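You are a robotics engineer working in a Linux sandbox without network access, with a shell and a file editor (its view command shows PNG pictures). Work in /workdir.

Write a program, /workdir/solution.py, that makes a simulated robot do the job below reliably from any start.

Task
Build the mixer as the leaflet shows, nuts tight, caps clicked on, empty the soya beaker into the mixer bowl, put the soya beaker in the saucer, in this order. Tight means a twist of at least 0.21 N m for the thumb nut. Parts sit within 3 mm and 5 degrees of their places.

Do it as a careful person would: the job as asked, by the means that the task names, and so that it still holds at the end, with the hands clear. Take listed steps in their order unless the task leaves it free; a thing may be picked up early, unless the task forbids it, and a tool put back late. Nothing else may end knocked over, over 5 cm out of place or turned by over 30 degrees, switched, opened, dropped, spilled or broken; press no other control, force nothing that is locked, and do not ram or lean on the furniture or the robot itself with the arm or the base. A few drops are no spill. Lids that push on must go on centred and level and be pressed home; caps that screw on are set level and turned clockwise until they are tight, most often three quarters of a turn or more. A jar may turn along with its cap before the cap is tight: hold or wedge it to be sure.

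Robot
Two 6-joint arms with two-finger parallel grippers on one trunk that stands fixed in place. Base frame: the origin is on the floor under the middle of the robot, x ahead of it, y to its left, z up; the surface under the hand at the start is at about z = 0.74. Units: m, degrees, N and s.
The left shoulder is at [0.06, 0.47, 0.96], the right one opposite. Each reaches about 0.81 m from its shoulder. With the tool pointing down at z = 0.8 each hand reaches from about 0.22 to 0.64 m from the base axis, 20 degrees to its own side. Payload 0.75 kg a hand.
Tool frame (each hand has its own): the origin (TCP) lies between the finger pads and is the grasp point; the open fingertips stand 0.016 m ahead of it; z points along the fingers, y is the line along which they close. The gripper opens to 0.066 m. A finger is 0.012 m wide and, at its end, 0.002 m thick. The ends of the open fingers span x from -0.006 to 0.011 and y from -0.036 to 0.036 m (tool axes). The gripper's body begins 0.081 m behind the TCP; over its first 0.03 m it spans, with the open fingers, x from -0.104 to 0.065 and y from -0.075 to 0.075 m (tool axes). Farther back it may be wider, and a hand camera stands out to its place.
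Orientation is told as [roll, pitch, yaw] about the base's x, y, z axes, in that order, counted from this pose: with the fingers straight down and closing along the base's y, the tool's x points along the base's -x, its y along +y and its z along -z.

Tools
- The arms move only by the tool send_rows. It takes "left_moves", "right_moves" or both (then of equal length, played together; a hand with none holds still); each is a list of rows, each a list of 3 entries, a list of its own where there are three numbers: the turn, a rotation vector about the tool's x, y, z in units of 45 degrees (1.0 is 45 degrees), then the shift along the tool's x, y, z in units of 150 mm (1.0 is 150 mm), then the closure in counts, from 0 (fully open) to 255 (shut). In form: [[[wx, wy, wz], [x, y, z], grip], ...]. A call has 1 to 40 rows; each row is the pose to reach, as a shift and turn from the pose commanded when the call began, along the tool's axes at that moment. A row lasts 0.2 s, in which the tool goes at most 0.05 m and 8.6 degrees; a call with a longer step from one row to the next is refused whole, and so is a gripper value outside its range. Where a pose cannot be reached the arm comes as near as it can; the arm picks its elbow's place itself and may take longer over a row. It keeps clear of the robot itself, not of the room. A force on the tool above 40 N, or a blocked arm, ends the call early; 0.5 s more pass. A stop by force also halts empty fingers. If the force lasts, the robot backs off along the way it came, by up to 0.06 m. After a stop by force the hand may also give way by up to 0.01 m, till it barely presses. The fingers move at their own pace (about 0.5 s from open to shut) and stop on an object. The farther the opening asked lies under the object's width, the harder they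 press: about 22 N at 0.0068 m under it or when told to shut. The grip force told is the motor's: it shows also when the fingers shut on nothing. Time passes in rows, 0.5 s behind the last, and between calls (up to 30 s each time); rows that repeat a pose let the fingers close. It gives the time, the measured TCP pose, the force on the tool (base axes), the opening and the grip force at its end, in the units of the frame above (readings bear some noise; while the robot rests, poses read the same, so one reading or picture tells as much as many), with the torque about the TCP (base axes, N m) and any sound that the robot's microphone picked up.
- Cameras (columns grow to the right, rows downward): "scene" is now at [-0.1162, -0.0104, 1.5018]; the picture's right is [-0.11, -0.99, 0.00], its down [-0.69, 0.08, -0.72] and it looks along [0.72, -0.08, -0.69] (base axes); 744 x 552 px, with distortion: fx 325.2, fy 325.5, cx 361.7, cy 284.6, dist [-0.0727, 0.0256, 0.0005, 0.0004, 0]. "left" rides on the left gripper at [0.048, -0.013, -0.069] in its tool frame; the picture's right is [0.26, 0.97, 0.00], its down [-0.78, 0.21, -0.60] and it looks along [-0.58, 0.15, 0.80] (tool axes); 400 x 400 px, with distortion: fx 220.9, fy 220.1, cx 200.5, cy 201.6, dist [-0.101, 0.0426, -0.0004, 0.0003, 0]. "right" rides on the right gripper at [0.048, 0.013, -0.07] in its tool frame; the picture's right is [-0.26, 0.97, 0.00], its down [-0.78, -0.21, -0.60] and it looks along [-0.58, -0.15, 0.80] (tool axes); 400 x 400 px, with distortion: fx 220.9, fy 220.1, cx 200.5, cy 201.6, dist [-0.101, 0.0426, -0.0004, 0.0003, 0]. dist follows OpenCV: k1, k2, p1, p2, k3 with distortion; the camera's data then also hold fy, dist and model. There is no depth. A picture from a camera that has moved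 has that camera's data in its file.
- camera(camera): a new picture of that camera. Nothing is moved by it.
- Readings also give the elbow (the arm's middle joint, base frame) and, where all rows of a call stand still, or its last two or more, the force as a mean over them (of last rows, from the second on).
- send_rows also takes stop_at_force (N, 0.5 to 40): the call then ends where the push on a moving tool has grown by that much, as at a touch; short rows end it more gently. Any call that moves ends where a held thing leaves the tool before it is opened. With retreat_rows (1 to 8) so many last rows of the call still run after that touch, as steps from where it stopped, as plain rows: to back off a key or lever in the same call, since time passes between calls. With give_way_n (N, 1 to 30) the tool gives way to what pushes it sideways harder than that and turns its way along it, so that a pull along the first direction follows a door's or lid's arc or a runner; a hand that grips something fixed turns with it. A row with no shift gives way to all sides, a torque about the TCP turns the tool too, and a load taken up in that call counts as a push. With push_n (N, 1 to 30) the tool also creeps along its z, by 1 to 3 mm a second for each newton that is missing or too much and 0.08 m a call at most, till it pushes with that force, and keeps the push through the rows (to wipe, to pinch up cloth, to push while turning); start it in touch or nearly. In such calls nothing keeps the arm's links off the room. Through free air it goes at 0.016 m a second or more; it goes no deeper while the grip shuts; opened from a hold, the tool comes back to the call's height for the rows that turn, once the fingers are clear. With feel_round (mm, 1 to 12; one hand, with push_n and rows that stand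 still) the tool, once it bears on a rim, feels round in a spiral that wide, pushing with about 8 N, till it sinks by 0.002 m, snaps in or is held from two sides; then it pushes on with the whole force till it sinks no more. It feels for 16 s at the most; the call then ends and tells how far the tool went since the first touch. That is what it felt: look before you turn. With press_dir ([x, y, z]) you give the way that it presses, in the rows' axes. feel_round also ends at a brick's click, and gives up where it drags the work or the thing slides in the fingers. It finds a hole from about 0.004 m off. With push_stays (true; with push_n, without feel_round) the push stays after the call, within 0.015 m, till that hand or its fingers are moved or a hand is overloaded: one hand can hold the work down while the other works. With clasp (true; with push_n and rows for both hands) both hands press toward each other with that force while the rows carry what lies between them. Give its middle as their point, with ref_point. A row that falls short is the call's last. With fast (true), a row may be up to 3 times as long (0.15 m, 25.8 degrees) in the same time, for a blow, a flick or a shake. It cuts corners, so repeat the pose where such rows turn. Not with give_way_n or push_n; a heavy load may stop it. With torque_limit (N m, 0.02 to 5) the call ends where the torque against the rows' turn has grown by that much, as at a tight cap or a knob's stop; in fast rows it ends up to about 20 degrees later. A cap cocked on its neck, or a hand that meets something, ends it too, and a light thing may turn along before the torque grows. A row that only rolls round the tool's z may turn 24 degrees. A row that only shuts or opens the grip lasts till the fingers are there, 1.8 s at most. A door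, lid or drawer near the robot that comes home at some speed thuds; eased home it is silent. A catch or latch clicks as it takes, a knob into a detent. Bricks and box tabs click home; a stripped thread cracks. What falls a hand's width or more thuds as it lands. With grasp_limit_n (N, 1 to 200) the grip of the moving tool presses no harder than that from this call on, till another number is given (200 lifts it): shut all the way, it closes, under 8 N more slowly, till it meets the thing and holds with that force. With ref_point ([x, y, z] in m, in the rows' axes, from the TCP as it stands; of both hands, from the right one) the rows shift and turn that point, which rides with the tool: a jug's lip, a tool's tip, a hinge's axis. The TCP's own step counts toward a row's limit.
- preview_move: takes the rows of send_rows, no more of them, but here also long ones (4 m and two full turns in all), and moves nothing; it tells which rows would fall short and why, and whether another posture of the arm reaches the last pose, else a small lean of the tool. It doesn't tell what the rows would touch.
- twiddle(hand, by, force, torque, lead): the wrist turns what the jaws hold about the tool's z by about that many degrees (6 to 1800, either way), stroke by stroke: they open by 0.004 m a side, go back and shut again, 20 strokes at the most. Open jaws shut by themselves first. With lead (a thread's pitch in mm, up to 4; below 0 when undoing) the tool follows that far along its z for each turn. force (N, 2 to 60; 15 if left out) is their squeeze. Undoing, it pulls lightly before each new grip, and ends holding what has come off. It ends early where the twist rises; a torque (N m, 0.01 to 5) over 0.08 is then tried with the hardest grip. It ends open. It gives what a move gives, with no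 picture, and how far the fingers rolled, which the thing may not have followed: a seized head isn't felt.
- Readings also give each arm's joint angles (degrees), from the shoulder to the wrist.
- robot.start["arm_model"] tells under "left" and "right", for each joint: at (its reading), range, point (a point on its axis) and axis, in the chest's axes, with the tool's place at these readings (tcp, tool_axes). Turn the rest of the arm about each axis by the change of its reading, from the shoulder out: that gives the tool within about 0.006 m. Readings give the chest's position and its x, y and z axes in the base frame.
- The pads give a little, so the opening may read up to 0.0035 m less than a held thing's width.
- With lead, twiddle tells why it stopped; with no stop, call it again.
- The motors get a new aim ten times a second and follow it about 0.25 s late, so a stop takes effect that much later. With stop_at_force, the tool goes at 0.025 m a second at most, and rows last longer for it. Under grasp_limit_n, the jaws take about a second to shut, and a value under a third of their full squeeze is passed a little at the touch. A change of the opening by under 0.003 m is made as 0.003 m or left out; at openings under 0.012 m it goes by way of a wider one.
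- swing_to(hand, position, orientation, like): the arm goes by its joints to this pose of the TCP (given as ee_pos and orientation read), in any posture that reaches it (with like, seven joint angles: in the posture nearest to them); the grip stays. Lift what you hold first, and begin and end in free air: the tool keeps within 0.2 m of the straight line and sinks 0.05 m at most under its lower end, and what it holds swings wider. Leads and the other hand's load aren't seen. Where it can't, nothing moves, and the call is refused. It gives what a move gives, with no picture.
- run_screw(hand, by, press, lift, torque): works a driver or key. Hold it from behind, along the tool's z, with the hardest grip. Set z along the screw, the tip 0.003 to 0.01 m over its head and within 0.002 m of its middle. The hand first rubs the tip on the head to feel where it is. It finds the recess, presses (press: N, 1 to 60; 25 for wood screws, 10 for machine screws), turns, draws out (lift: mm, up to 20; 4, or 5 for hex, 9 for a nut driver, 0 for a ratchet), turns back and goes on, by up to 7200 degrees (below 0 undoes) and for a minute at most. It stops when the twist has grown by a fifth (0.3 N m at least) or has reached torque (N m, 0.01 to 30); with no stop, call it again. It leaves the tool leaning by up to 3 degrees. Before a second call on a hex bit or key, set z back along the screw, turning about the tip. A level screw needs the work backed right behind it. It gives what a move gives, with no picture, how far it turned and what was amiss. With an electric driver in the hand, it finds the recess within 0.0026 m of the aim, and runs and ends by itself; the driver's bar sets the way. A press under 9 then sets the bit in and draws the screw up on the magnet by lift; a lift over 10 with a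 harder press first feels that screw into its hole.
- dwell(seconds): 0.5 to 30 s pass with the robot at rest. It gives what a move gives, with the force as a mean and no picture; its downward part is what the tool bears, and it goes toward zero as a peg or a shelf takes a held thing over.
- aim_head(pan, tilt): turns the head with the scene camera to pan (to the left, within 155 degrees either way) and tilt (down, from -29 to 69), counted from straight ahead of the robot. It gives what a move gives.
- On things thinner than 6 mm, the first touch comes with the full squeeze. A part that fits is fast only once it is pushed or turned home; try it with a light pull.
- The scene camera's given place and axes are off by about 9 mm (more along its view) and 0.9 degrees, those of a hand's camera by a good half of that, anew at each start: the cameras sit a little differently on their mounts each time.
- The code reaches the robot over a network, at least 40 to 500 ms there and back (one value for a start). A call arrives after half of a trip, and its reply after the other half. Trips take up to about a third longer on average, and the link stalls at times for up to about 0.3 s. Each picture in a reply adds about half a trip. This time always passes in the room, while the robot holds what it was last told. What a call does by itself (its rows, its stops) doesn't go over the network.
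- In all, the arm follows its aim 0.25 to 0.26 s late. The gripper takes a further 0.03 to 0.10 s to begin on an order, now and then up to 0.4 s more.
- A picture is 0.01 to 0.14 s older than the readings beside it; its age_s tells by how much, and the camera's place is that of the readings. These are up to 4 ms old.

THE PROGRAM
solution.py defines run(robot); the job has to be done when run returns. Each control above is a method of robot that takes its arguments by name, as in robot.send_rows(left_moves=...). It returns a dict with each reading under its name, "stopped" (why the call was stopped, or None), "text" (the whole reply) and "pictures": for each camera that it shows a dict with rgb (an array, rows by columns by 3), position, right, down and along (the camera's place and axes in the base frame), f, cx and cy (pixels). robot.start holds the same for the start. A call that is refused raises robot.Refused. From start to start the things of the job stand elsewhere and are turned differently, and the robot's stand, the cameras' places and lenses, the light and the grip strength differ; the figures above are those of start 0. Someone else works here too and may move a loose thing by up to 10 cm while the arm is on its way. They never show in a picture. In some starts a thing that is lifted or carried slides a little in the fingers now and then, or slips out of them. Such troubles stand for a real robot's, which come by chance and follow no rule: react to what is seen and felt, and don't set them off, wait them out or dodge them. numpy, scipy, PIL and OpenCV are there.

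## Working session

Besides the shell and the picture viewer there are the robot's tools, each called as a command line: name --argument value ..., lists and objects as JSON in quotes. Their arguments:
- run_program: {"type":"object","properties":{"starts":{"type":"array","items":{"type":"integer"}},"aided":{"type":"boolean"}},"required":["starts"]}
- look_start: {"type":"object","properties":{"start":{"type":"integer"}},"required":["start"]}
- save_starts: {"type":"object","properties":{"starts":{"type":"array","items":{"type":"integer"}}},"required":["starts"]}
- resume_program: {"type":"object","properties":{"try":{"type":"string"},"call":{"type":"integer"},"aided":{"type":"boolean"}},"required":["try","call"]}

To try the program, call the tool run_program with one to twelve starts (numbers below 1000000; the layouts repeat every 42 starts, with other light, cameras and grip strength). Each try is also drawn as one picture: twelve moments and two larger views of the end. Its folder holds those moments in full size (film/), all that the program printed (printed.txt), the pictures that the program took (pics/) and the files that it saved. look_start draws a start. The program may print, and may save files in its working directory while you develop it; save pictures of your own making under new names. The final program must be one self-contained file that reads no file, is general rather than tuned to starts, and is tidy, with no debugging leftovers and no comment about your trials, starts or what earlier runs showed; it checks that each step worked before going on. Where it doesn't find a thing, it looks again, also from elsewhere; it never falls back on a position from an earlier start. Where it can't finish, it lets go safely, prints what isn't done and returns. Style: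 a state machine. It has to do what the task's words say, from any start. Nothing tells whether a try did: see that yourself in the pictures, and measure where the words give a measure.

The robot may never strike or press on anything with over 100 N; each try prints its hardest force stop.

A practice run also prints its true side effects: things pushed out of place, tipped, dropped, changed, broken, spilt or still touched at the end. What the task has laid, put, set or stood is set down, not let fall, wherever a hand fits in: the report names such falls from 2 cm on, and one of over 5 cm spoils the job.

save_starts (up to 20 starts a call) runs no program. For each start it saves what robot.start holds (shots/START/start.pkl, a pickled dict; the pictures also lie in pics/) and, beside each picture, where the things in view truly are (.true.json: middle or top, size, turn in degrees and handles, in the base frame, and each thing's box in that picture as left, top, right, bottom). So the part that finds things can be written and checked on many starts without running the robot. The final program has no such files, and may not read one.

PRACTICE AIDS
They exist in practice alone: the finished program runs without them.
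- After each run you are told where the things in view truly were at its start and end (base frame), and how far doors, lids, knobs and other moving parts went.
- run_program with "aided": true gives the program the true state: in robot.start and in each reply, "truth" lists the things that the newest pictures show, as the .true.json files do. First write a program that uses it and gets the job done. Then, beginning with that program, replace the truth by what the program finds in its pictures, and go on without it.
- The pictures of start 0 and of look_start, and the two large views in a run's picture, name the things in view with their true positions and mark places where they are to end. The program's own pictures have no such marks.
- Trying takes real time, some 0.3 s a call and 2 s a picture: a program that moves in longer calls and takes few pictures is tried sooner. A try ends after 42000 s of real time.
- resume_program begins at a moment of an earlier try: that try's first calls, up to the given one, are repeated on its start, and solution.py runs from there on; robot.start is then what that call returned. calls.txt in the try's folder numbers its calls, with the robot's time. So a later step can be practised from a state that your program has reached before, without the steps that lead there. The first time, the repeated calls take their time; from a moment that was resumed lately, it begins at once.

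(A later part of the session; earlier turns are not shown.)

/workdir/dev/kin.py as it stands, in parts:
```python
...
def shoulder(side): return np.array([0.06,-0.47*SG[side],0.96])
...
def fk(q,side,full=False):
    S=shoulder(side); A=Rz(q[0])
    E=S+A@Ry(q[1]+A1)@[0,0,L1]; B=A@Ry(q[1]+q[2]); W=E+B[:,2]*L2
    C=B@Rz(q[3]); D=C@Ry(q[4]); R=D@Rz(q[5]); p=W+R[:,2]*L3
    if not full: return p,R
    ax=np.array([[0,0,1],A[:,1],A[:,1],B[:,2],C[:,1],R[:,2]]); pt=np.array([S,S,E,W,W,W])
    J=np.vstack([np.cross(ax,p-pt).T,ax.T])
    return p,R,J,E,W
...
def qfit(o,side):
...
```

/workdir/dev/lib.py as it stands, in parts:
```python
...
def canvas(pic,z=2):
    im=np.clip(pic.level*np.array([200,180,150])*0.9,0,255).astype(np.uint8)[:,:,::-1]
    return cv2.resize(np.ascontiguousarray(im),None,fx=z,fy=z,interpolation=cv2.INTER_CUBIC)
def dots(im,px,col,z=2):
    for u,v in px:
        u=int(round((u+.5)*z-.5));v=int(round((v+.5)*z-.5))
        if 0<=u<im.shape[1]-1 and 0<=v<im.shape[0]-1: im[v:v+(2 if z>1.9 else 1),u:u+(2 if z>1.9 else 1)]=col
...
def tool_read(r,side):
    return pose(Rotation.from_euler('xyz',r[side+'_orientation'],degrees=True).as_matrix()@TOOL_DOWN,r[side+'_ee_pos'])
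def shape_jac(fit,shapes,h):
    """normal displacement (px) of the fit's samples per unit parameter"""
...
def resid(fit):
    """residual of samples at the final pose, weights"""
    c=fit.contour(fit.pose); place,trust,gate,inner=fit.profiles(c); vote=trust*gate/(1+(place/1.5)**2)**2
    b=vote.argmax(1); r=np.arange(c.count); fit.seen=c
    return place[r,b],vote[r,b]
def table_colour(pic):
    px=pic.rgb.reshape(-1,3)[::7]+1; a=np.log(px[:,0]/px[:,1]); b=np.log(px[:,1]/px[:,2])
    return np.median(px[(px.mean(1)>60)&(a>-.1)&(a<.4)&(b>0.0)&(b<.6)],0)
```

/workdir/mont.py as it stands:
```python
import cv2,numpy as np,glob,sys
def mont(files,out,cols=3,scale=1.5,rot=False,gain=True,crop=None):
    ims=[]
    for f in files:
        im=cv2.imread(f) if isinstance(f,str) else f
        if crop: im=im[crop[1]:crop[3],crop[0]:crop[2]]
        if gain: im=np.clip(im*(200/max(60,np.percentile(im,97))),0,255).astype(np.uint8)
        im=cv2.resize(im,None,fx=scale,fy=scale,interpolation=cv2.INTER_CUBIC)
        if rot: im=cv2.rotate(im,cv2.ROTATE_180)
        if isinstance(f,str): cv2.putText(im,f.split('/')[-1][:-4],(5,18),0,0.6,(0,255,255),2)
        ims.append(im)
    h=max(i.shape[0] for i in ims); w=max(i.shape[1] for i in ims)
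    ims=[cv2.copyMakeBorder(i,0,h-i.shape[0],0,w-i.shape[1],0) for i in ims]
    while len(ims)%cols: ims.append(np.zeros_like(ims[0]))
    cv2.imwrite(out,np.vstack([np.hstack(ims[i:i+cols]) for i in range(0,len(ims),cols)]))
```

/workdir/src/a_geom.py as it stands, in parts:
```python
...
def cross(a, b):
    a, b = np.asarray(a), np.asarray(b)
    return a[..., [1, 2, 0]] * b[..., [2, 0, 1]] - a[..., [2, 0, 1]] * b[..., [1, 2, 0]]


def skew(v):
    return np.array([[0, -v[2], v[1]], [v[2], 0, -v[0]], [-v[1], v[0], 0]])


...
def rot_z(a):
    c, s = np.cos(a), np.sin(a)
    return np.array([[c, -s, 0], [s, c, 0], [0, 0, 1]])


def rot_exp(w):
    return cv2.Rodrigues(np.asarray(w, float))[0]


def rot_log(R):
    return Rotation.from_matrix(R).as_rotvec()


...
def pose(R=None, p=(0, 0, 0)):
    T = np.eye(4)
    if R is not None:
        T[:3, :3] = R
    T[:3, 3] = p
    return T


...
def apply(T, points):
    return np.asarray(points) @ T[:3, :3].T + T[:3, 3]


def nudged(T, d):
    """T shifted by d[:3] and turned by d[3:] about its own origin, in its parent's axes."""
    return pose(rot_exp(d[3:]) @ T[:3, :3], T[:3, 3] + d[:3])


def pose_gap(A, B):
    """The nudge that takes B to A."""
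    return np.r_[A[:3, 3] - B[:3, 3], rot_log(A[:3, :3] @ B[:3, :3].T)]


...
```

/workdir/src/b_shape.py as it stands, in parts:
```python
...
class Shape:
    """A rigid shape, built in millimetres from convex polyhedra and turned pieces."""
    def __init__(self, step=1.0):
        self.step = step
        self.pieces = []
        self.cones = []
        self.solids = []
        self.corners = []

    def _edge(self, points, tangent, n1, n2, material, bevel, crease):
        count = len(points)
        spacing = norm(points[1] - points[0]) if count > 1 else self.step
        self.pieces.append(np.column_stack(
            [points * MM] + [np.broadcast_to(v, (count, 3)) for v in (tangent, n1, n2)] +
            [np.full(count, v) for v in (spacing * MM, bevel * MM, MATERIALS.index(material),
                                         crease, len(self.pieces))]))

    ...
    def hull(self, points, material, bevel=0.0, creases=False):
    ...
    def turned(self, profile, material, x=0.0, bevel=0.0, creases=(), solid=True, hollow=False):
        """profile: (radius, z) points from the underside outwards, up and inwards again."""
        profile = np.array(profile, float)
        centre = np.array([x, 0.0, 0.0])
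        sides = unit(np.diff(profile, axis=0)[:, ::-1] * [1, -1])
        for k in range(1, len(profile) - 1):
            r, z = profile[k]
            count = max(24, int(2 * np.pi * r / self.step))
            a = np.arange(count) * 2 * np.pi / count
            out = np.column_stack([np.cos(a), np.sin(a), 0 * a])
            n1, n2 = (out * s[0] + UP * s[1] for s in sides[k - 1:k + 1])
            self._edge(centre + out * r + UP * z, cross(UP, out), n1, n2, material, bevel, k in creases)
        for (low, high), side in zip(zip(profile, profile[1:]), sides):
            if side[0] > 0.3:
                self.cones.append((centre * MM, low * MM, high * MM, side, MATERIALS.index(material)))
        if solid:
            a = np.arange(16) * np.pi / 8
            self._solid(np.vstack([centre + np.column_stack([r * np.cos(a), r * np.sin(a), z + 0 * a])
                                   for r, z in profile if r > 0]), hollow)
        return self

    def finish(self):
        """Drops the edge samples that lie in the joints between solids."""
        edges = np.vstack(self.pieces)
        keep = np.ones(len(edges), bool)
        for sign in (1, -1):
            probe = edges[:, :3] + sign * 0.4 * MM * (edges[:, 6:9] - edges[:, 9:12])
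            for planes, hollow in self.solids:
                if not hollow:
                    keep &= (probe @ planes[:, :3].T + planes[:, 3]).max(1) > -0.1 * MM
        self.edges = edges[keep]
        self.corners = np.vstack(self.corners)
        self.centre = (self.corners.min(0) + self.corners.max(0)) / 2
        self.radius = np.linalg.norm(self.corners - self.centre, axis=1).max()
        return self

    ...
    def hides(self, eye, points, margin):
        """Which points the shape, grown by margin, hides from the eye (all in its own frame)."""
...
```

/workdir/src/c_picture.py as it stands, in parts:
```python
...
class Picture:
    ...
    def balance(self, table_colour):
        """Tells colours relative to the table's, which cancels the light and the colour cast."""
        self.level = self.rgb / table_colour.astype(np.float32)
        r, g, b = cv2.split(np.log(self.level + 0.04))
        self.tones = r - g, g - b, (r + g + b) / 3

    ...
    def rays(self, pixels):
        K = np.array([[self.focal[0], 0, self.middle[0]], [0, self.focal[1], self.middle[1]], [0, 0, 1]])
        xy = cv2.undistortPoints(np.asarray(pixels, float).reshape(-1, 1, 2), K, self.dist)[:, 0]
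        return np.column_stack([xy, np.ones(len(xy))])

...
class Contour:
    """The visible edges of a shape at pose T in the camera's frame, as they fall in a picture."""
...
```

```bash
cd /workdir && cat > src/d_parts.py <<'E'
# ---------------------------------------------------------------------------
# The shapes of the hand and of the things of the job (millimetres)
# ---------------------------------------------------------------------------

def finger_shape(gap):
    """Both fingers in the tool frame; only the edges near the tips are exact."""
    shape = Shape(0.5)
    tip = [(9.0, 0, 16), (-0.9, 0, 16), (9.0, 1.7, 16), (-0.9, 1.7, 16)]
    waist = [(16.8, 4.9, -30), (-17.2, 4.5, -30), (18.1, 22.1, -30), (-13, 22.1, -30)]
    knuckle = [(x, y, z) for x, z in ((17.5, -34), (23, -39), (25, -47), (23, -56), (16, -66), (-8, -40))
               for y in (0.1 * (16 - z), 42)]
    root = [(x, y, z) for x, z in ((16, -28), (-16.5, -28), (-28, -56), (-28, -85), (16, -85))
            for y in (0.1 * (16 - z), 21)]
    for side in (1, -1):
        for points, material in ((tip + waist, "black"), (knuckle, None), (root, None)):
            shape.hull([(x, side * (y + gap / 2 / MM), z) for x, y, z in points], material)
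    return shape.finish()


E
cat > dev/models.py <<'E'
def m_stand(p):
    S=Shape(1.5)
    S.box((-p['a'],p['a']),(-p['b'],p['b']),(0,p['h']),'green',bevel=p['bev'])
    S.turned([(p['ro'],p['h']-1),(p['ro'],p['hr']),(p['ri'],p['hr']),(p['rb'],p['h']),(0,p['h'])],'green',creases=(1,2,3),solid=False)
    for x in(-p['px'],p['px']):
        S.turned([(p['pr'],p['h']),(p['pr'],p['top']-p['ch']),(p['pr']-p['cr'],p['top']),(0,p['top'])],'steel',x=x)
    return S.finish()
def m_bridge(p):
    S=Shape(1.0); h=p['h']
    S.box((-p['px'],p['px']),(-p['w'],p['w']),(0,h),'green')
    S.turned([(0,0),(p['R'],0),(p['R'],h),(0,h)],'green')
    S.turned([(p['R'],h),(p['rc'],h),(p['rc'],0)],'green',creases=(1,),solid=False)
    for x in(-p['px'],p['px']):
        S.turned([(0,0),(p['w'],0),(p['w'],h),(0,h)],'green',x=x)
        S.turned([(p['w'],h),(p['re'],h),(p['re'],0)],'green',x=x,creases=(1,),solid=False)
    return S.finish()
MODELS={'mixer stand':(m_stand,dict(a=145,b=75,h=12,bev=2,ro=57,hr=18,ri=52,rb=48,px=125,pr=4,top=137,ch=2,cr=1)),
'mixer bridge':(m_bridge,dict(h=10,px=125,w=14,R=21,rc=11,re=4.75)),
}
def truth_pose(t):
    return pose(rot_z(t['yaw']*DEG),[t['centre'][0],t['centre'][1],t['foot_top_z'][0]])
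def cover(pic,M,gap):
    v,u=np.mgrid[0.5:pic.height:2,0.5:pic.width:2]
    far=apply(M,pic.rays(np.c_[u.ravel(),v.ravel()]))
    m=finger_shape(gap).hides(M[:3,3],far,0).reshape(u.shape).astype(np.uint8)
    pic.covered=cv2.dilate(cv2.resize(m,(pic.width,pic.height),interpolation=cv2.INTER_NEAREST),cv2.getStructuringElement(cv2.MORPH_ELLIPSE,(7,7)))
def calib(L,side):
    C=[e for e in L if e[0]=='cam' and e[1]==side and e[4]=='finger'][:5]
    M0=inv(tool_read(C[0][2],side))@Picture(C[0][3]['pictures'][side]).given_pose
    tc=np.median([table_colour(Picture(e[3]['pictures'][side])) for e in L if e[0]=='cam' and e[1]==side and e[4]=='rand'],0)
    T=inv(M0); P=np.diag([.0032,.0032,.0065,.006,.006,.006])**2
    for e in C:
        pic=Picture(e[3]['pictures'][side]); pic.balance(tc)
        f=Fit(pic,finger_shape(e[2][side+'_finger_gap']),T,P); T=f.pose; P=np.linalg.inv(np.linalg.inv(P)+f.information)
    return M0,inv(T),tc
E
cat > t9.py <<'E'
exec(open('dev/lib.py').read()); exec(open('dev/models.py').read())
SH={k:f(p) for k,(f,p) in MODELS.items()}
ims=[]
for st in (1,7,8,17):
    L=pickle.load(open(f'runs/014_start{st}/log.pkl','rb'))
    for side in('right','left'):
        M0,M,tc=calib(L,side)
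        for e in [e for e in L if e[0]=='cam' and e[1]==side and e[4]=='rand'][:2 if side=='right' else 1]:
            pic=Picture(e[3]['pictures'][side]); pic.balance(tc); t0=time.time(); cover(pic,M,.066); t1=time.time()
            cam=tool_read(e[2],side)@M; tr={t['name']:t for t in e[3]['truth'] if 'centre' in t}
            T=inv(cam)@truth_pose(tr['mixer stand'])
            A=np.eye(6); A[:3,3:]=-skew(T[:3,3]-[0,0,-.1])
            P=A@np.diag([.01]*3+[.04]*3)**2@A.T
            f=Fit(pic,SH['mixer stand'],T,P); print(st,side,'%.2f %.2f %.1f'%(f.support,f.likeness,f.surprise),'%.3f %.3f'%(t1-t0,time.time()-t1))
            im=canvas(pic,1.5); m=cv2.resize(pic.covered,None,fx=1.5,fy=1.5,interpolation=0)>0; im[m,0]+=60
            dots(im,Contour(pic,SH['mixer stand'],T).pixels,(255,0,0),1.5); dots(im,f.seen.pixels,(0,0,255),1.5); ims.append(im)
mont(ims,'v/a.png',cols=3,scale=1,gain=False)
E
python t9.py
```

```text
1 right 0.70 0.75 1.3 0.040 0.106
1 right 0.78 0.67 1.4 0.048 0.087
1 left 0.79 0.55 2.4 0.038 0.076
7 right 0.71 0.81 0.5 0.038 0.076
7 right 0.72 0.76 0.6 0.039 0.093
7 left 0.69 0.69 1.8 0.038 0.076
8 right 0.71 0.71 3.0 0.039 0.076
8 right 0.69 0.78 3.2 0.039 0.095
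8 left 0.54 0.91 1.6 0.040 0.099
17 right 0.75 0.70 1.4 0.039 0.078
17 right 0.69 0.79 1.2 0.039 0.095
17 left 0.67 0.69 2.0 0.039 0.077
```

View /workdir/v/a.png

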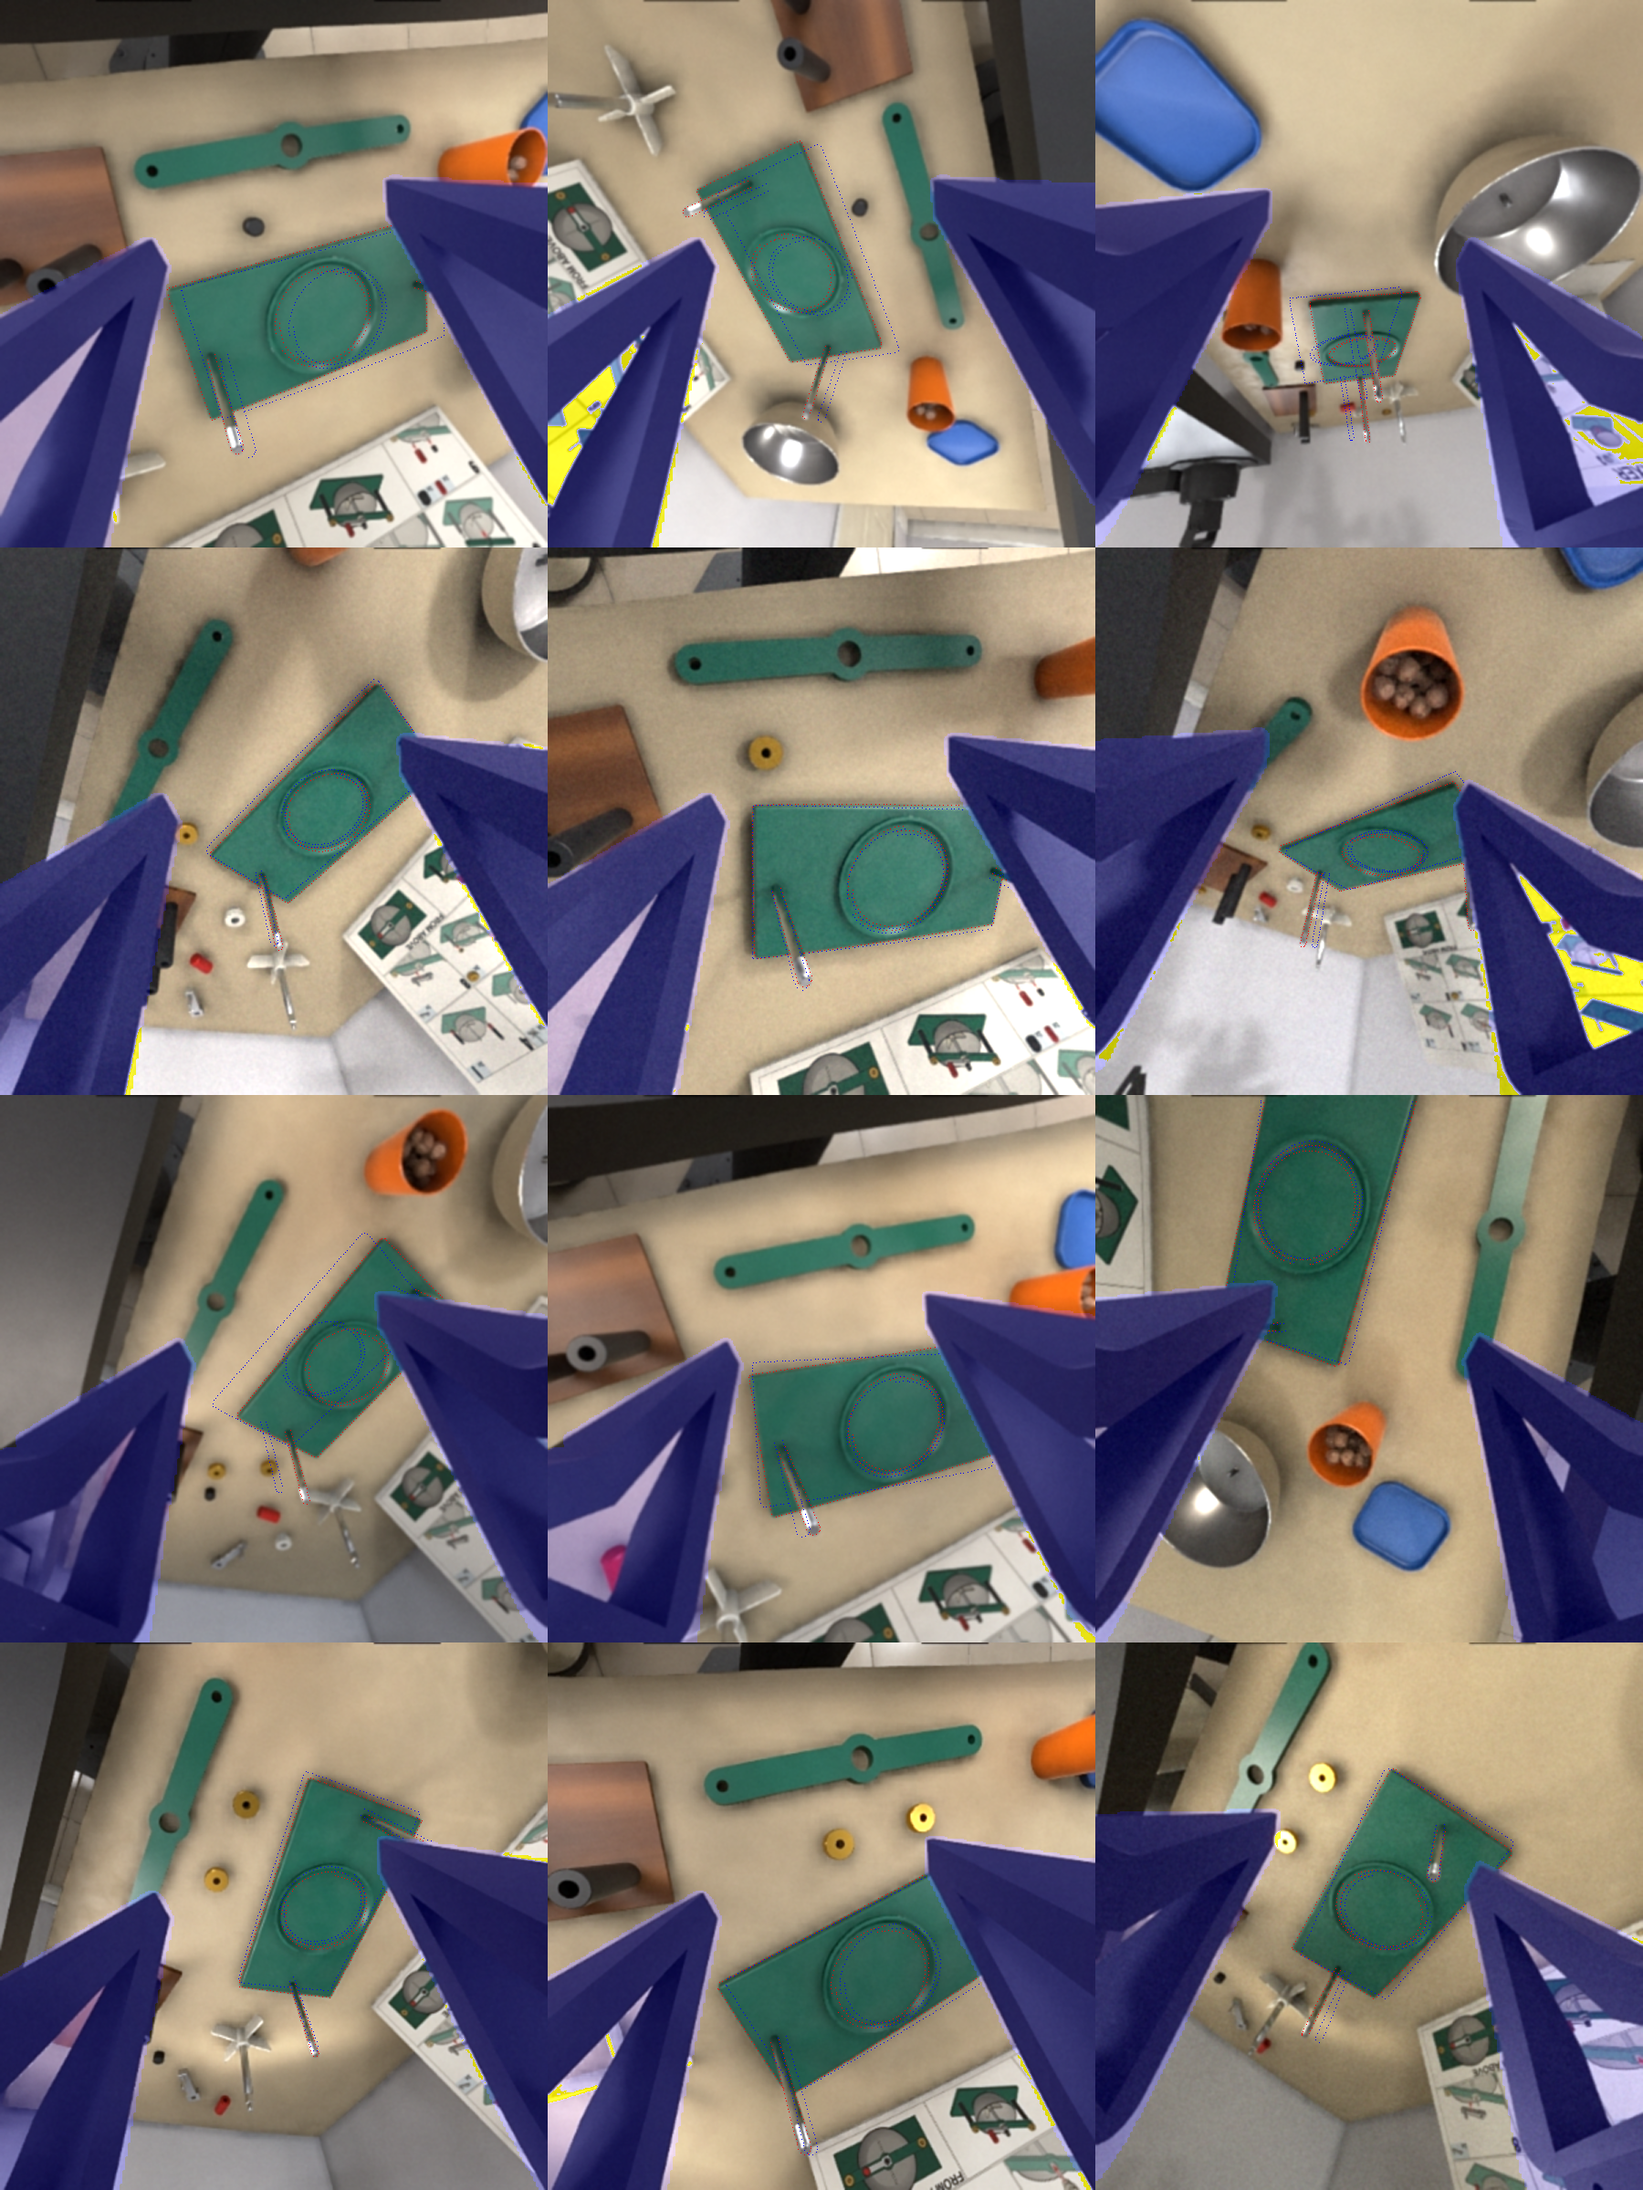

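```bash
cd /workdir && cat > t10.py <<'E'
exec(open('dev/lib.py').read()); exec(open('dev/models.py').read())
MODELS['mixer stand'][1].update(ro=60,ri=55,rb=51)
FREE={'mixer stand':'h bev ro hr ri rb px pr'.split(),'mixer bridge':'w R rc re'.split()}
V=[]
for st in (1,7,8,17):
    L=pickle.load(open(f'runs/014_start{st}/log.pkl','rb'))
    tr={t['name']:truth_pose(t) for t in L[1][1]['truth'] if t['name'] in FREE and 'centre' in t}
    for side in('right','left'):
        M0,M,tc=calib(L,side); cv=None
        for k,e in enumerate(L):
            if not(e[0]=='cam' and e[1]==side and e[4]!='finger'): continue
            pic=Picture(e[3]['pictures'][side]); pic.balance(tc)
            if cv is None: cover(pic,M,.066); cv=pic.covered
            V.append(dict(st=st,side=side,k=k,tag=e[4],reply=e[2],data=e[3]['pictures'][side],tc=tc,cv=cv,M=M,M0=M0,cam=tool_read(e[2],side)@M,tr=tr,qs=[x[2] for x in L[max(2,k-2):k] if x[0]=='go']))
def getpic(v):
    pic=Picture(v['data']); pic.balance(v['tc']); pic.covered=v['cv']; return pic
S=m_stand(MODELS['mixer stand'][1])
for v in V:
    T=inv(v['cam'])@v['tr']['mixer stand']; A=np.eye(6); A[:3,3:]=-skew(T[:3,3]-[0,0,-.1])
    f=Fit(getpic(v),S,T,A@np.diag([.01]*3+[.04]*3)**2@A.T); v['cam']=v['tr']['mixer stand']@inv(f.pose); v['sup']=f.support
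for it in range(4):
    SH={k:f(p) for k,(f,p) in MODELS.items() if k in FREE}
    PS={k:[MODELS[k][0]({**MODELS[k][1],n:MODELS[k][1][n]+.2}) for n in FREE[k]] for k in FREE}
    off={}; n=0
    for k in FREE: off[k]=n; n+=len(FREE[k])
    for st in(1,7,8,17): off[st]=n; n+=3
    H=np.zeros((n,n)); g=np.zeros(n); keep=[]
    for v in V:
        pic=getpic(v); Js=[];rs=[];ws=[]
        for k in FREE:
            T=inv(v['cam'])@v['tr'][k]
            f=Fit(pic,SH[k],T,np.eye(6)*1e-13)
            if not f.length: continue
            r,w=resid(f); c=f.seen; J=np.zeros((c.count,n+6))
            if it==0 and k=='mixer bridge':
                f2=Fit(pic,SH[k],T,np.diag([.003]*3+[.01]*3)**2)
                if f2.length and f2.support>.6: r=c.jacobian@pose_gap(f2.pose,T)
            J[:,off[k]:off[k]+len(FREE[k])]=shape_jac(f,PS[k],.2)
            A=np.eye(6); A[:3,3:]=-skew(T[:3,3]); J[:,n:]=c.jacobian@A
            if k=='mixer bridge':
                Rc=v['cam'][:3,:3].T; B=np.zeros((6,3)); B[:3,:2]=Rc[:,:2]; B[3:,2]=Rc[:,2]; J[:,off[v['st']]:off[v['st']]+3]=c.jacobian@B
            Js.append(J);rs.append(r);ws.append(w)
        J=np.vstack(Js);r=np.concatenate(rs);w=np.concatenate(ws); h=(J.T*w)@J; b=J.T@(w*r); h[n:,n:]+=np.eye(6)*1e3
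        Hi=np.linalg.inv(h[n:,n:]); H+=h[:n,:n]-h[:n,n:]@Hi@h[n:,:n]; g+=b[:n]-h[:n,n:]@Hi@b[n:]; keep.append((Hi,h[n:,:n],b[n:])); v['H']=h[n:,n:]; v['rms']=np.sqrt((w*r*r).sum()/w.sum())
    d=np.linalg.solve(H+np.eye(n),g)
    for k in FREE:
        for i,nm in enumerate(FREE[k]): MODELS[k][1][nm]+=d[off[k]+i]
        print(k,{a:round(float(b),2) for a,b in MODELS[k][1].items()})
    for st in(1,7,8,17):
        tr=[v for v in V if v['st']==st][0]['tr']; x=d[off[st]:off[st]+3]; tr['mixer bridge']=nudged(tr['mixer bridge'],np.r_[x[:2],0,0,0,x[2]])
    for v,(Hi,hb,b) in zip(V,keep):
        x=Hi@(b-hb@d); v['cam']=v['cam']@inv(pose(rot_exp(x[3:]),x[:3]))
    print(np.percentile([v['rms'] for v in V],[10,50,90,100]))
for v in V: del v['data'],v['cv']
pickle.dump(V,open('dev/views.pkl','wb'))
E
time python t10.py
```

```text
mixer stand {'a': 145.0, 'b': 75.0, 'h': 14.42, 'bev': 5.42, 'ro': 60.55, 'hr': 19.0, 'ri': 55.37, 'rb': 51.42, 'px': 125.51, 'pr': 3.78, 'top': 137.0, 'ch': 2.0, 'cr': 1.0}
mixer bridge {'h': 10.0, 'px': 125.0, 'w': 13.98, 'R': 20.95, 'rc': 11.0, 're': 4.75}
[0.363 0.501 0.785 2.208]
mixer stand {'a': 145.0, 'b': 75.0, 'h': 14.68, 'bev': 5.21, 'ro': 61.14, 'hr': 19.35, 'ri': 55.67, 'rb': 51.79, 'px': 125.74, 'pr': 3.71, 'top': 137.0, 'ch': 2.0, 'cr': 1.0}
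mixer bridge {'h': 10.0, 'px': 125.0, 'w': 13.89, 'R': 20.79, 'rc': 11.0, 're': 4.75}
[0.31  0.369 0.48  0.684]
mixer stand {'a': 145.0, 'b': 75.0, 'h': 14.7, 'bev': 5.1, 'ro': 61.74, 'hr': 19.21, 'ri': 55.96, 'rb': 52.25, 'px': 125.77, 'pr': 3.68, 'top': 137.0, 'ch': 2.0, 'cr': 1.0}
mixer bridge {'h': 10.0, 'px': 125.0, 'w': 13.88, 'R': 20.78, 'rc': 11.0, 're': 4.75}
[0.294 0.349 0.439 0.607]
mixer stand {'a': 145.0, 'b': 75.0, 'h': 14.47, 'bev': 5.17, 'ro': 62.53, 'hr': 18.17, 'ri': 56.39, 'rb': 52.82, 'px': 125.74, 'pr': 3.67, 'top': 137.0, 'ch': 2.0, 'cr': 1.0}
mixer bridge {'h': 10.0, 'px': 125.0, 'w': 13.88, 'R': 20.78, 'rc': 11.0, 're': 4.75}
[0.286 0.34  0.429 0.562]
real	2m3.736s
user	2m3.156s
sys	0m0.564s
```

```bash
cd /workdir && cat > t11.py <<'E'
exec(open('dev/lib.py').read()); exec(open('dev/models.py').read())
L=pickle.load(open('runs/006_start0/log.pkl','rb'))
C=[e for e in L if e[0]=='cam']
ims=[]
for i,box in ((9,(0,150,400,400)),(10,(130,230,400,400)),(13,(0,0,400,200)),(14,(0,0,330,330))):
    im=C[i][2]['pictures'][C[i][1]]['rgb'][:,:,::-1][box[1]:box[3],box[0]:box[2]]
    ims.append(im)
mont([C[9][2]['pictures']['right']['rgb'][170:400,120:400,::-1],C[10][2]['pictures']['right']['rgb'][170:400,120:400,::-1]],'v/a.png',cols=2,scale=3.2,rot=True)
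E
python t11.py
```

```text
(no output)
```

View /workdir/v/a.png

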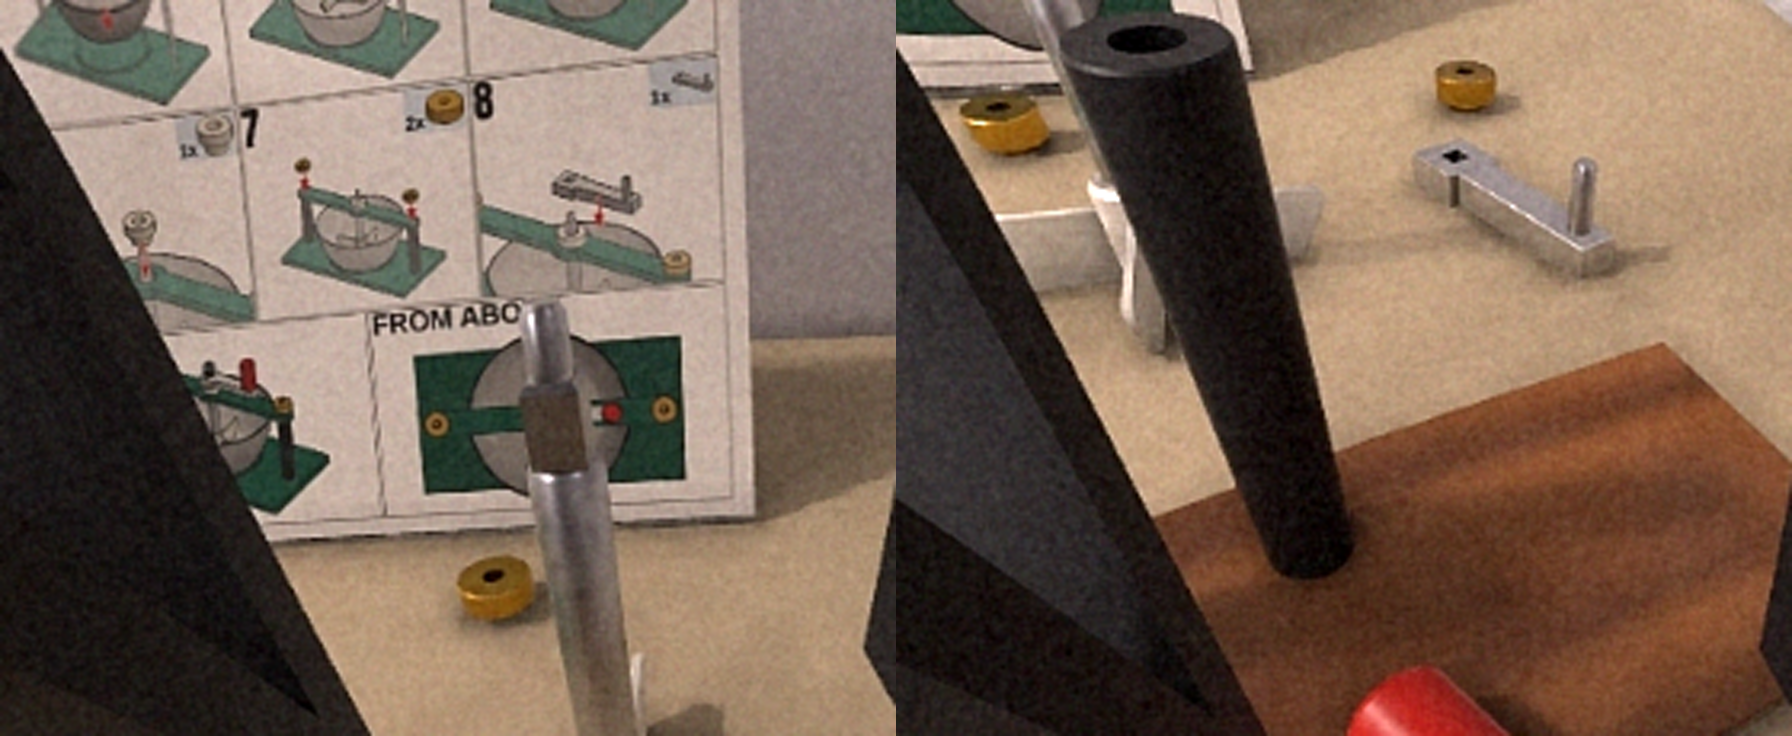

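```bash
cd /workdir && cat > t11.py <<'E'
exec(open('dev/lib.py').read()); exec(open('dev/models.py').read())
L=pickle.load(open('runs/006_start0/log.pkl','rb'))
C=[e for e in L if e[0]=='cam']
p=dict(MODELS['mixer stand'][1]); p.update(h=12,bev=2,ro=62,ri=57,rb=53,hr=17); S=m_stand(p)
ims=[]
for i in (12,13,15,17):
    e=C[i]; pic=Picture(e[2]['pictures']['right']); pic.balance(table_colour(Picture(C[12][2]['pictures']['right'])))
    cover(pic,pose(np.array([[-.256,-.775,-.578],[.967,-.204,-.154],[0,-.598,.801]]),[.043,.013,-.063]),.066)
    T=inv(pic.given_pose)@pose(rot_z(-105*DEG),[.556,-.017,.74]); A=np.eye(6); A[:3,3:]=-skew(T[:3,3]-[0,0,-.1])
    f=Fit(pic,S,T,A@np.diag([.01]*3+[.04]*3)**2@A.T); print(f.support)
    im=canvas(pic,3); dots(im,f.seen.pixels,(0,0,255),3); ims.append(im[600:1200,150:1050])
mont(ims,'v/a.png',cols=2,scale=1,rot=True,gain=False)
E
python t11.py
```

```text
0.6089113005197568
0.7015963033272863
0.670901797478195
0.5561308606024912
```

View /workdir/v/a.png

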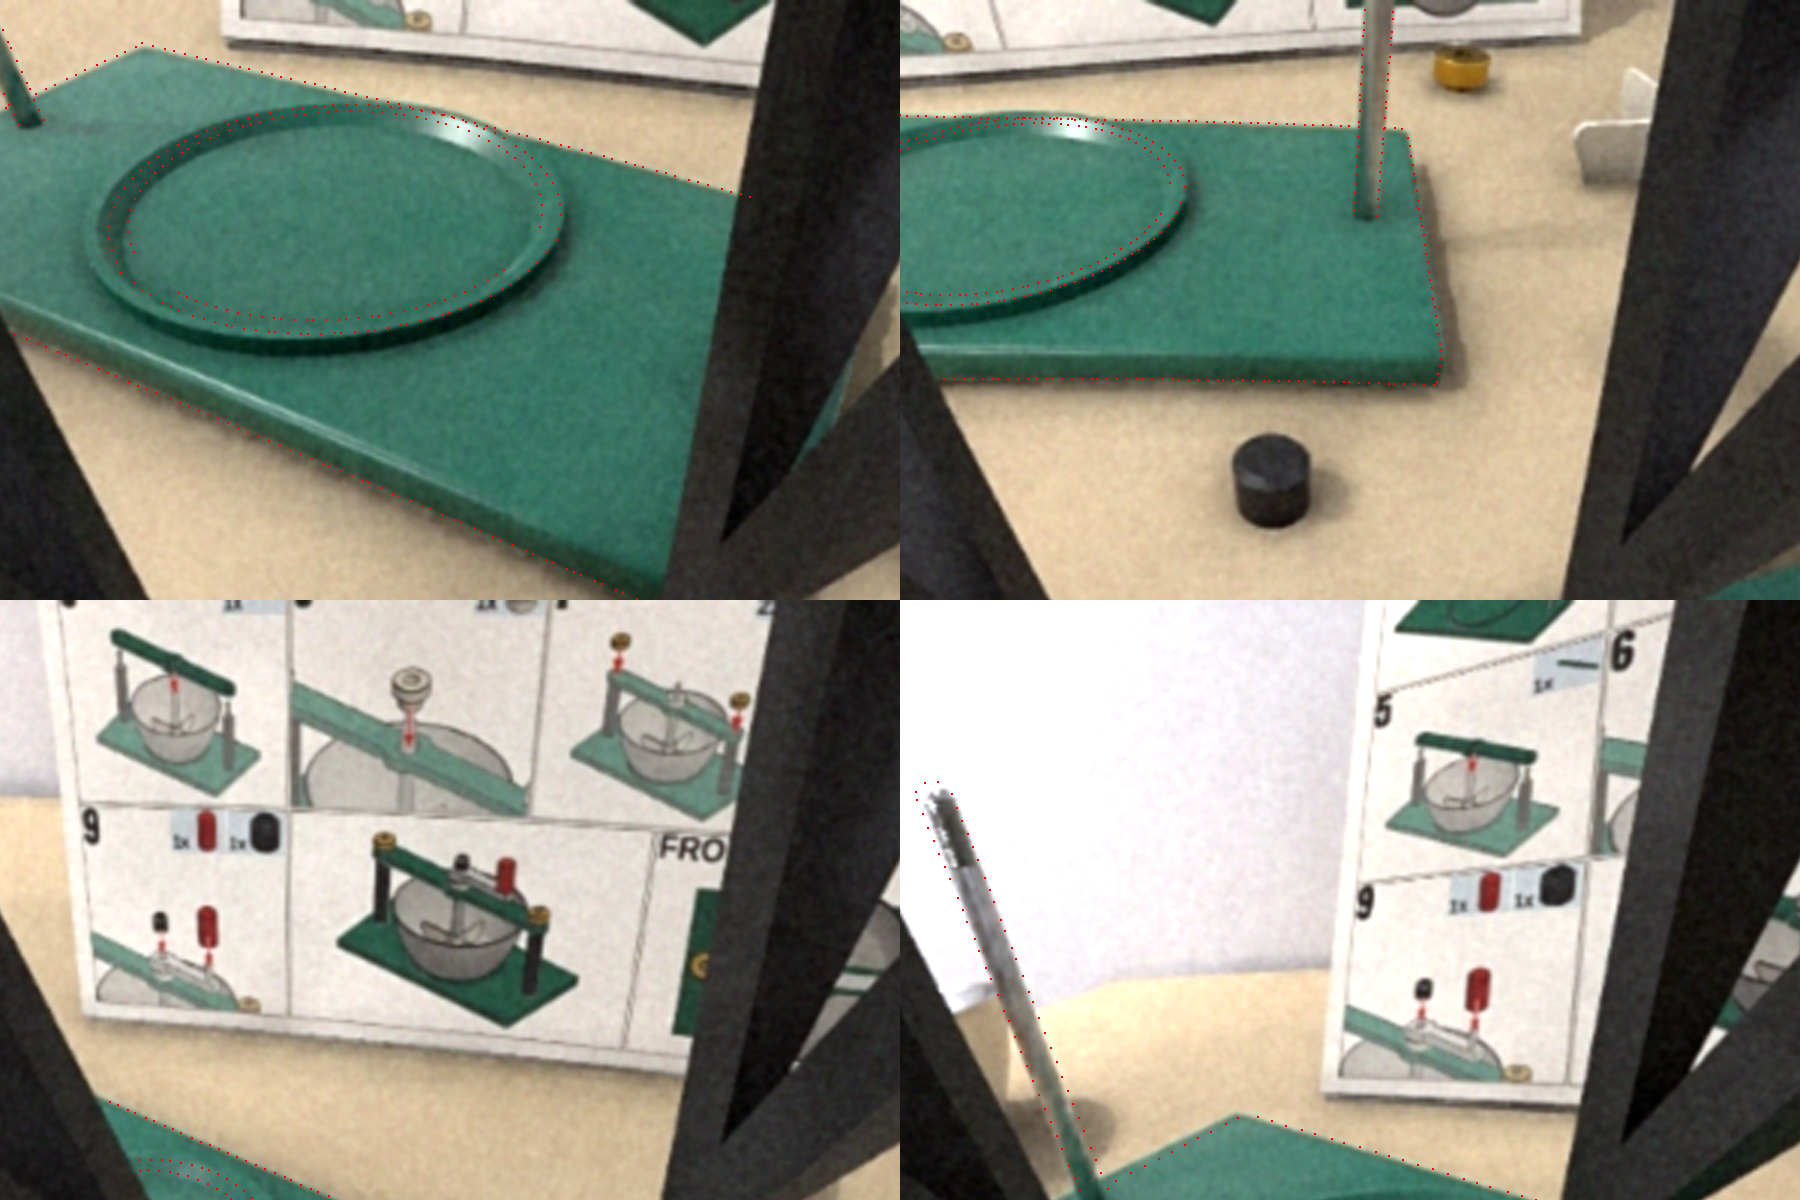

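```bash
cd /workdir && sed -i "s/S.box((-p\['a'\],p\['a'\]),(-p\['b'\],p\['b'\]),(0,p\['h'\])/S.box((-p['a'],p['a']),(-p['b'],p['b']),(p['z0'],p['h'])/; s/dict(a=145,b=75,h=12,bev=2,ro=57,hr=18,ri=52,rb=48/dict(a=145,b=75,z0=0,h=12,bev=2,ro=63,hr=18,ri=59,rb=55/" dev/models.py && sed -i "s/^MODELS\['mixer stand'\].*//; s/'h bev ro hr ri rb px pr'/'a b z0 h ro hr ri rb pr top'/; s/'w R rc re'/'w R rc re px'/; s/range(4):/range(5):/" t10.py && time python t10.py | tail -6
```

```text
mixer stand {'a': 144.54, 'b': 74.58, 'z0': 2.27, 'h': 12.47, 'bev': 2.0, 'ro': 62.54, 'hr': 17.75, 'ri': 57.92, 'rb': 53.24, 'px': 125.0, 'pr': 3.66, 'top': 136.56, 'ch': 2.0, 'cr': 1.0}
mixer bridge {'h': 10.0, 'px': 124.6, 'w': 13.83, 'R': 20.72, 'rc': 11.0, 're': 4.75}
[0.257 0.311 0.385 0.604]
mixer stand {'a': 144.51, 'b': 74.56, 'z0': 2.24, 'h': 12.54, 'bev': 2.0, 'ro': 62.56, 'hr': 17.33, 'ri': 57.69, 'rb': 53.34, 'px': 125.0, 'pr': 3.66, 'top': 136.55, 'ch': 2.0, 'cr': 1.0}
mixer bridge {'h': 10.0, 'px': 124.59, 'w': 13.82, 'R': 20.71, 'rc': 11.0, 're': 4.75}
[0.254 0.307 0.379 0.591]
real	2m22.367s
user	2m21.745s
sys	0m0.592s
```

```bash
cd /workdir && python - <<'E'
s=open('src/b_shape.py').read()
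s=s.replace('''        self.pieces = []
''','''        self.pieces = []
        self.markings = []
''')
s=s.replace('''            self._edge(centre + out * r + UP * z, cross(UP, out), n1, n2, material, bevel, k in creases)
''','''            self._edge(centre + out * r + UP * z, cross(UP, out), n1, n2, material, bevel, k in creases)
            if not solid:
                self.markings.append(len(self.pieces) - 1)
''')
s=s.replace("self.edges = edges[keep]","self.edges = edges[keep | np.isin(edges[:, 16], self.markings)]")
open('src/b_shape.py','w').write(s)
E
cat > t12.py <<'E'
exec(open('dev/lib.py').read()); exec(open('dev/kin.py').read())
from scipy.optimize import least_squares
V=pickle.load(open('dev/views.pkl','rb'))
def grav(q,side):
    p,R,J,E,W=fk(q,side,True); S=shoulder(side); ax=J[3:].T; pt=[S,S,E,W,W,W]
    ms=[(0.9,(S+E)/2,1),(0.8,(E+W)/2,2),(0.75,W+R[:,2]*0.085+R[:,0]*(-0.01),5)]
    return np.array([sum(ax[j]@np.cross(c-pt[j],[0,0,-9.81*m]) for m,c,l in ms if l>=j) for j in range(6)])
out=[]
for st in(1,7,8,17):
  for side in('right','left'):
    W=[v for v in V if v['st']==st and v['side']==side]
    for v in W:
        v['q']=qfit(v['reply'],side); v['tau']=grav(v['q'],side)
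        C=np.linalg.inv(v['H']/4/8)+np.diag([.0003]*3+[.0005]*3)**2; v['L']=np.linalg.cholesky(np.linalg.inv(C)).T
        qs=np.vstack(v['qs']); v['dir']=np.sign(qs[-1]-qs[-2])
    def model(x,v,mode):
        dq=x[:6].copy()
        if mode>=1: dq+=x[18:24]*v['tau']
        if mode>=2: dq+=x[24:30]*v['dir']
        if mode>=3: dq+=x[30:36]*np.tanh(v['tau']/0.05)+x[36:42]*(v['q']-[0,0,1.5,0,1.5,0])
        p,R=fk(v['q']+dq,side)
        return nudged(pose(None,shoulder(side)),x[12:18])@pose(R,p-shoulder(side))@nudged(v['M'],x[6:12])
    def err(x,v,mode):
        D=inv(v['cam'])@model(x,v,mode); return np.r_[D[:3,3],rot_log(D[:3,:3])]
    sig=np.r_[[.04]*6,[.002]*3,[.005]*3,[.002]*3,[.001,.001,.008],[.03]*6,[.01]*6,[.01]*6,[.02]*6]
    for mode in range(4):
        s=least_squares(lambda x:np.r_[np.concatenate([v['L']@err(x,v,mode) for v in W]),x/sig],np.zeros(42),x_scale=sig,loss='soft_l1',f_scale=3)
        e=np.array([err(s.x,v,mode) for v in W]); x=s.x
        print(st,side,mode,'chi %.1f'%np.sqrt(np.mean(s.fun**2)),'mm',np.median(np.abs(e[:,:3]),0)*1.48e3,'deg',np.median(np.abs(e[:,3:]),0)*1.48/DEG)
        if mode in(2,3): print('    off',x[:6]/DEG,'flex',x[18:24]/DEG,'dir',x[24:30]/DEG,'\n    mount',x[6:9]*1e3,x[9:12]/DEG,'base',x[12:15]*1e3,x[15:18]/DEG)
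        if mode==3: print('    sgn',x[30:36]/DEG,'gain%',x[36:42]*100)
E
time python t12.py
```

```text
Traceback (most recent call last):
  File "/workdir/t12.py", line 15, in <module>
    qs=np.vstack(v['qs']); v['dir']=np.sign(qs[-1]-qs[-2])
                                                   ~~^^^^
IndexError: index -2 is out of bounds for axis 0 with size 1

real	0m0.542s
user	0m0.427s
sys	0m0.064s
```

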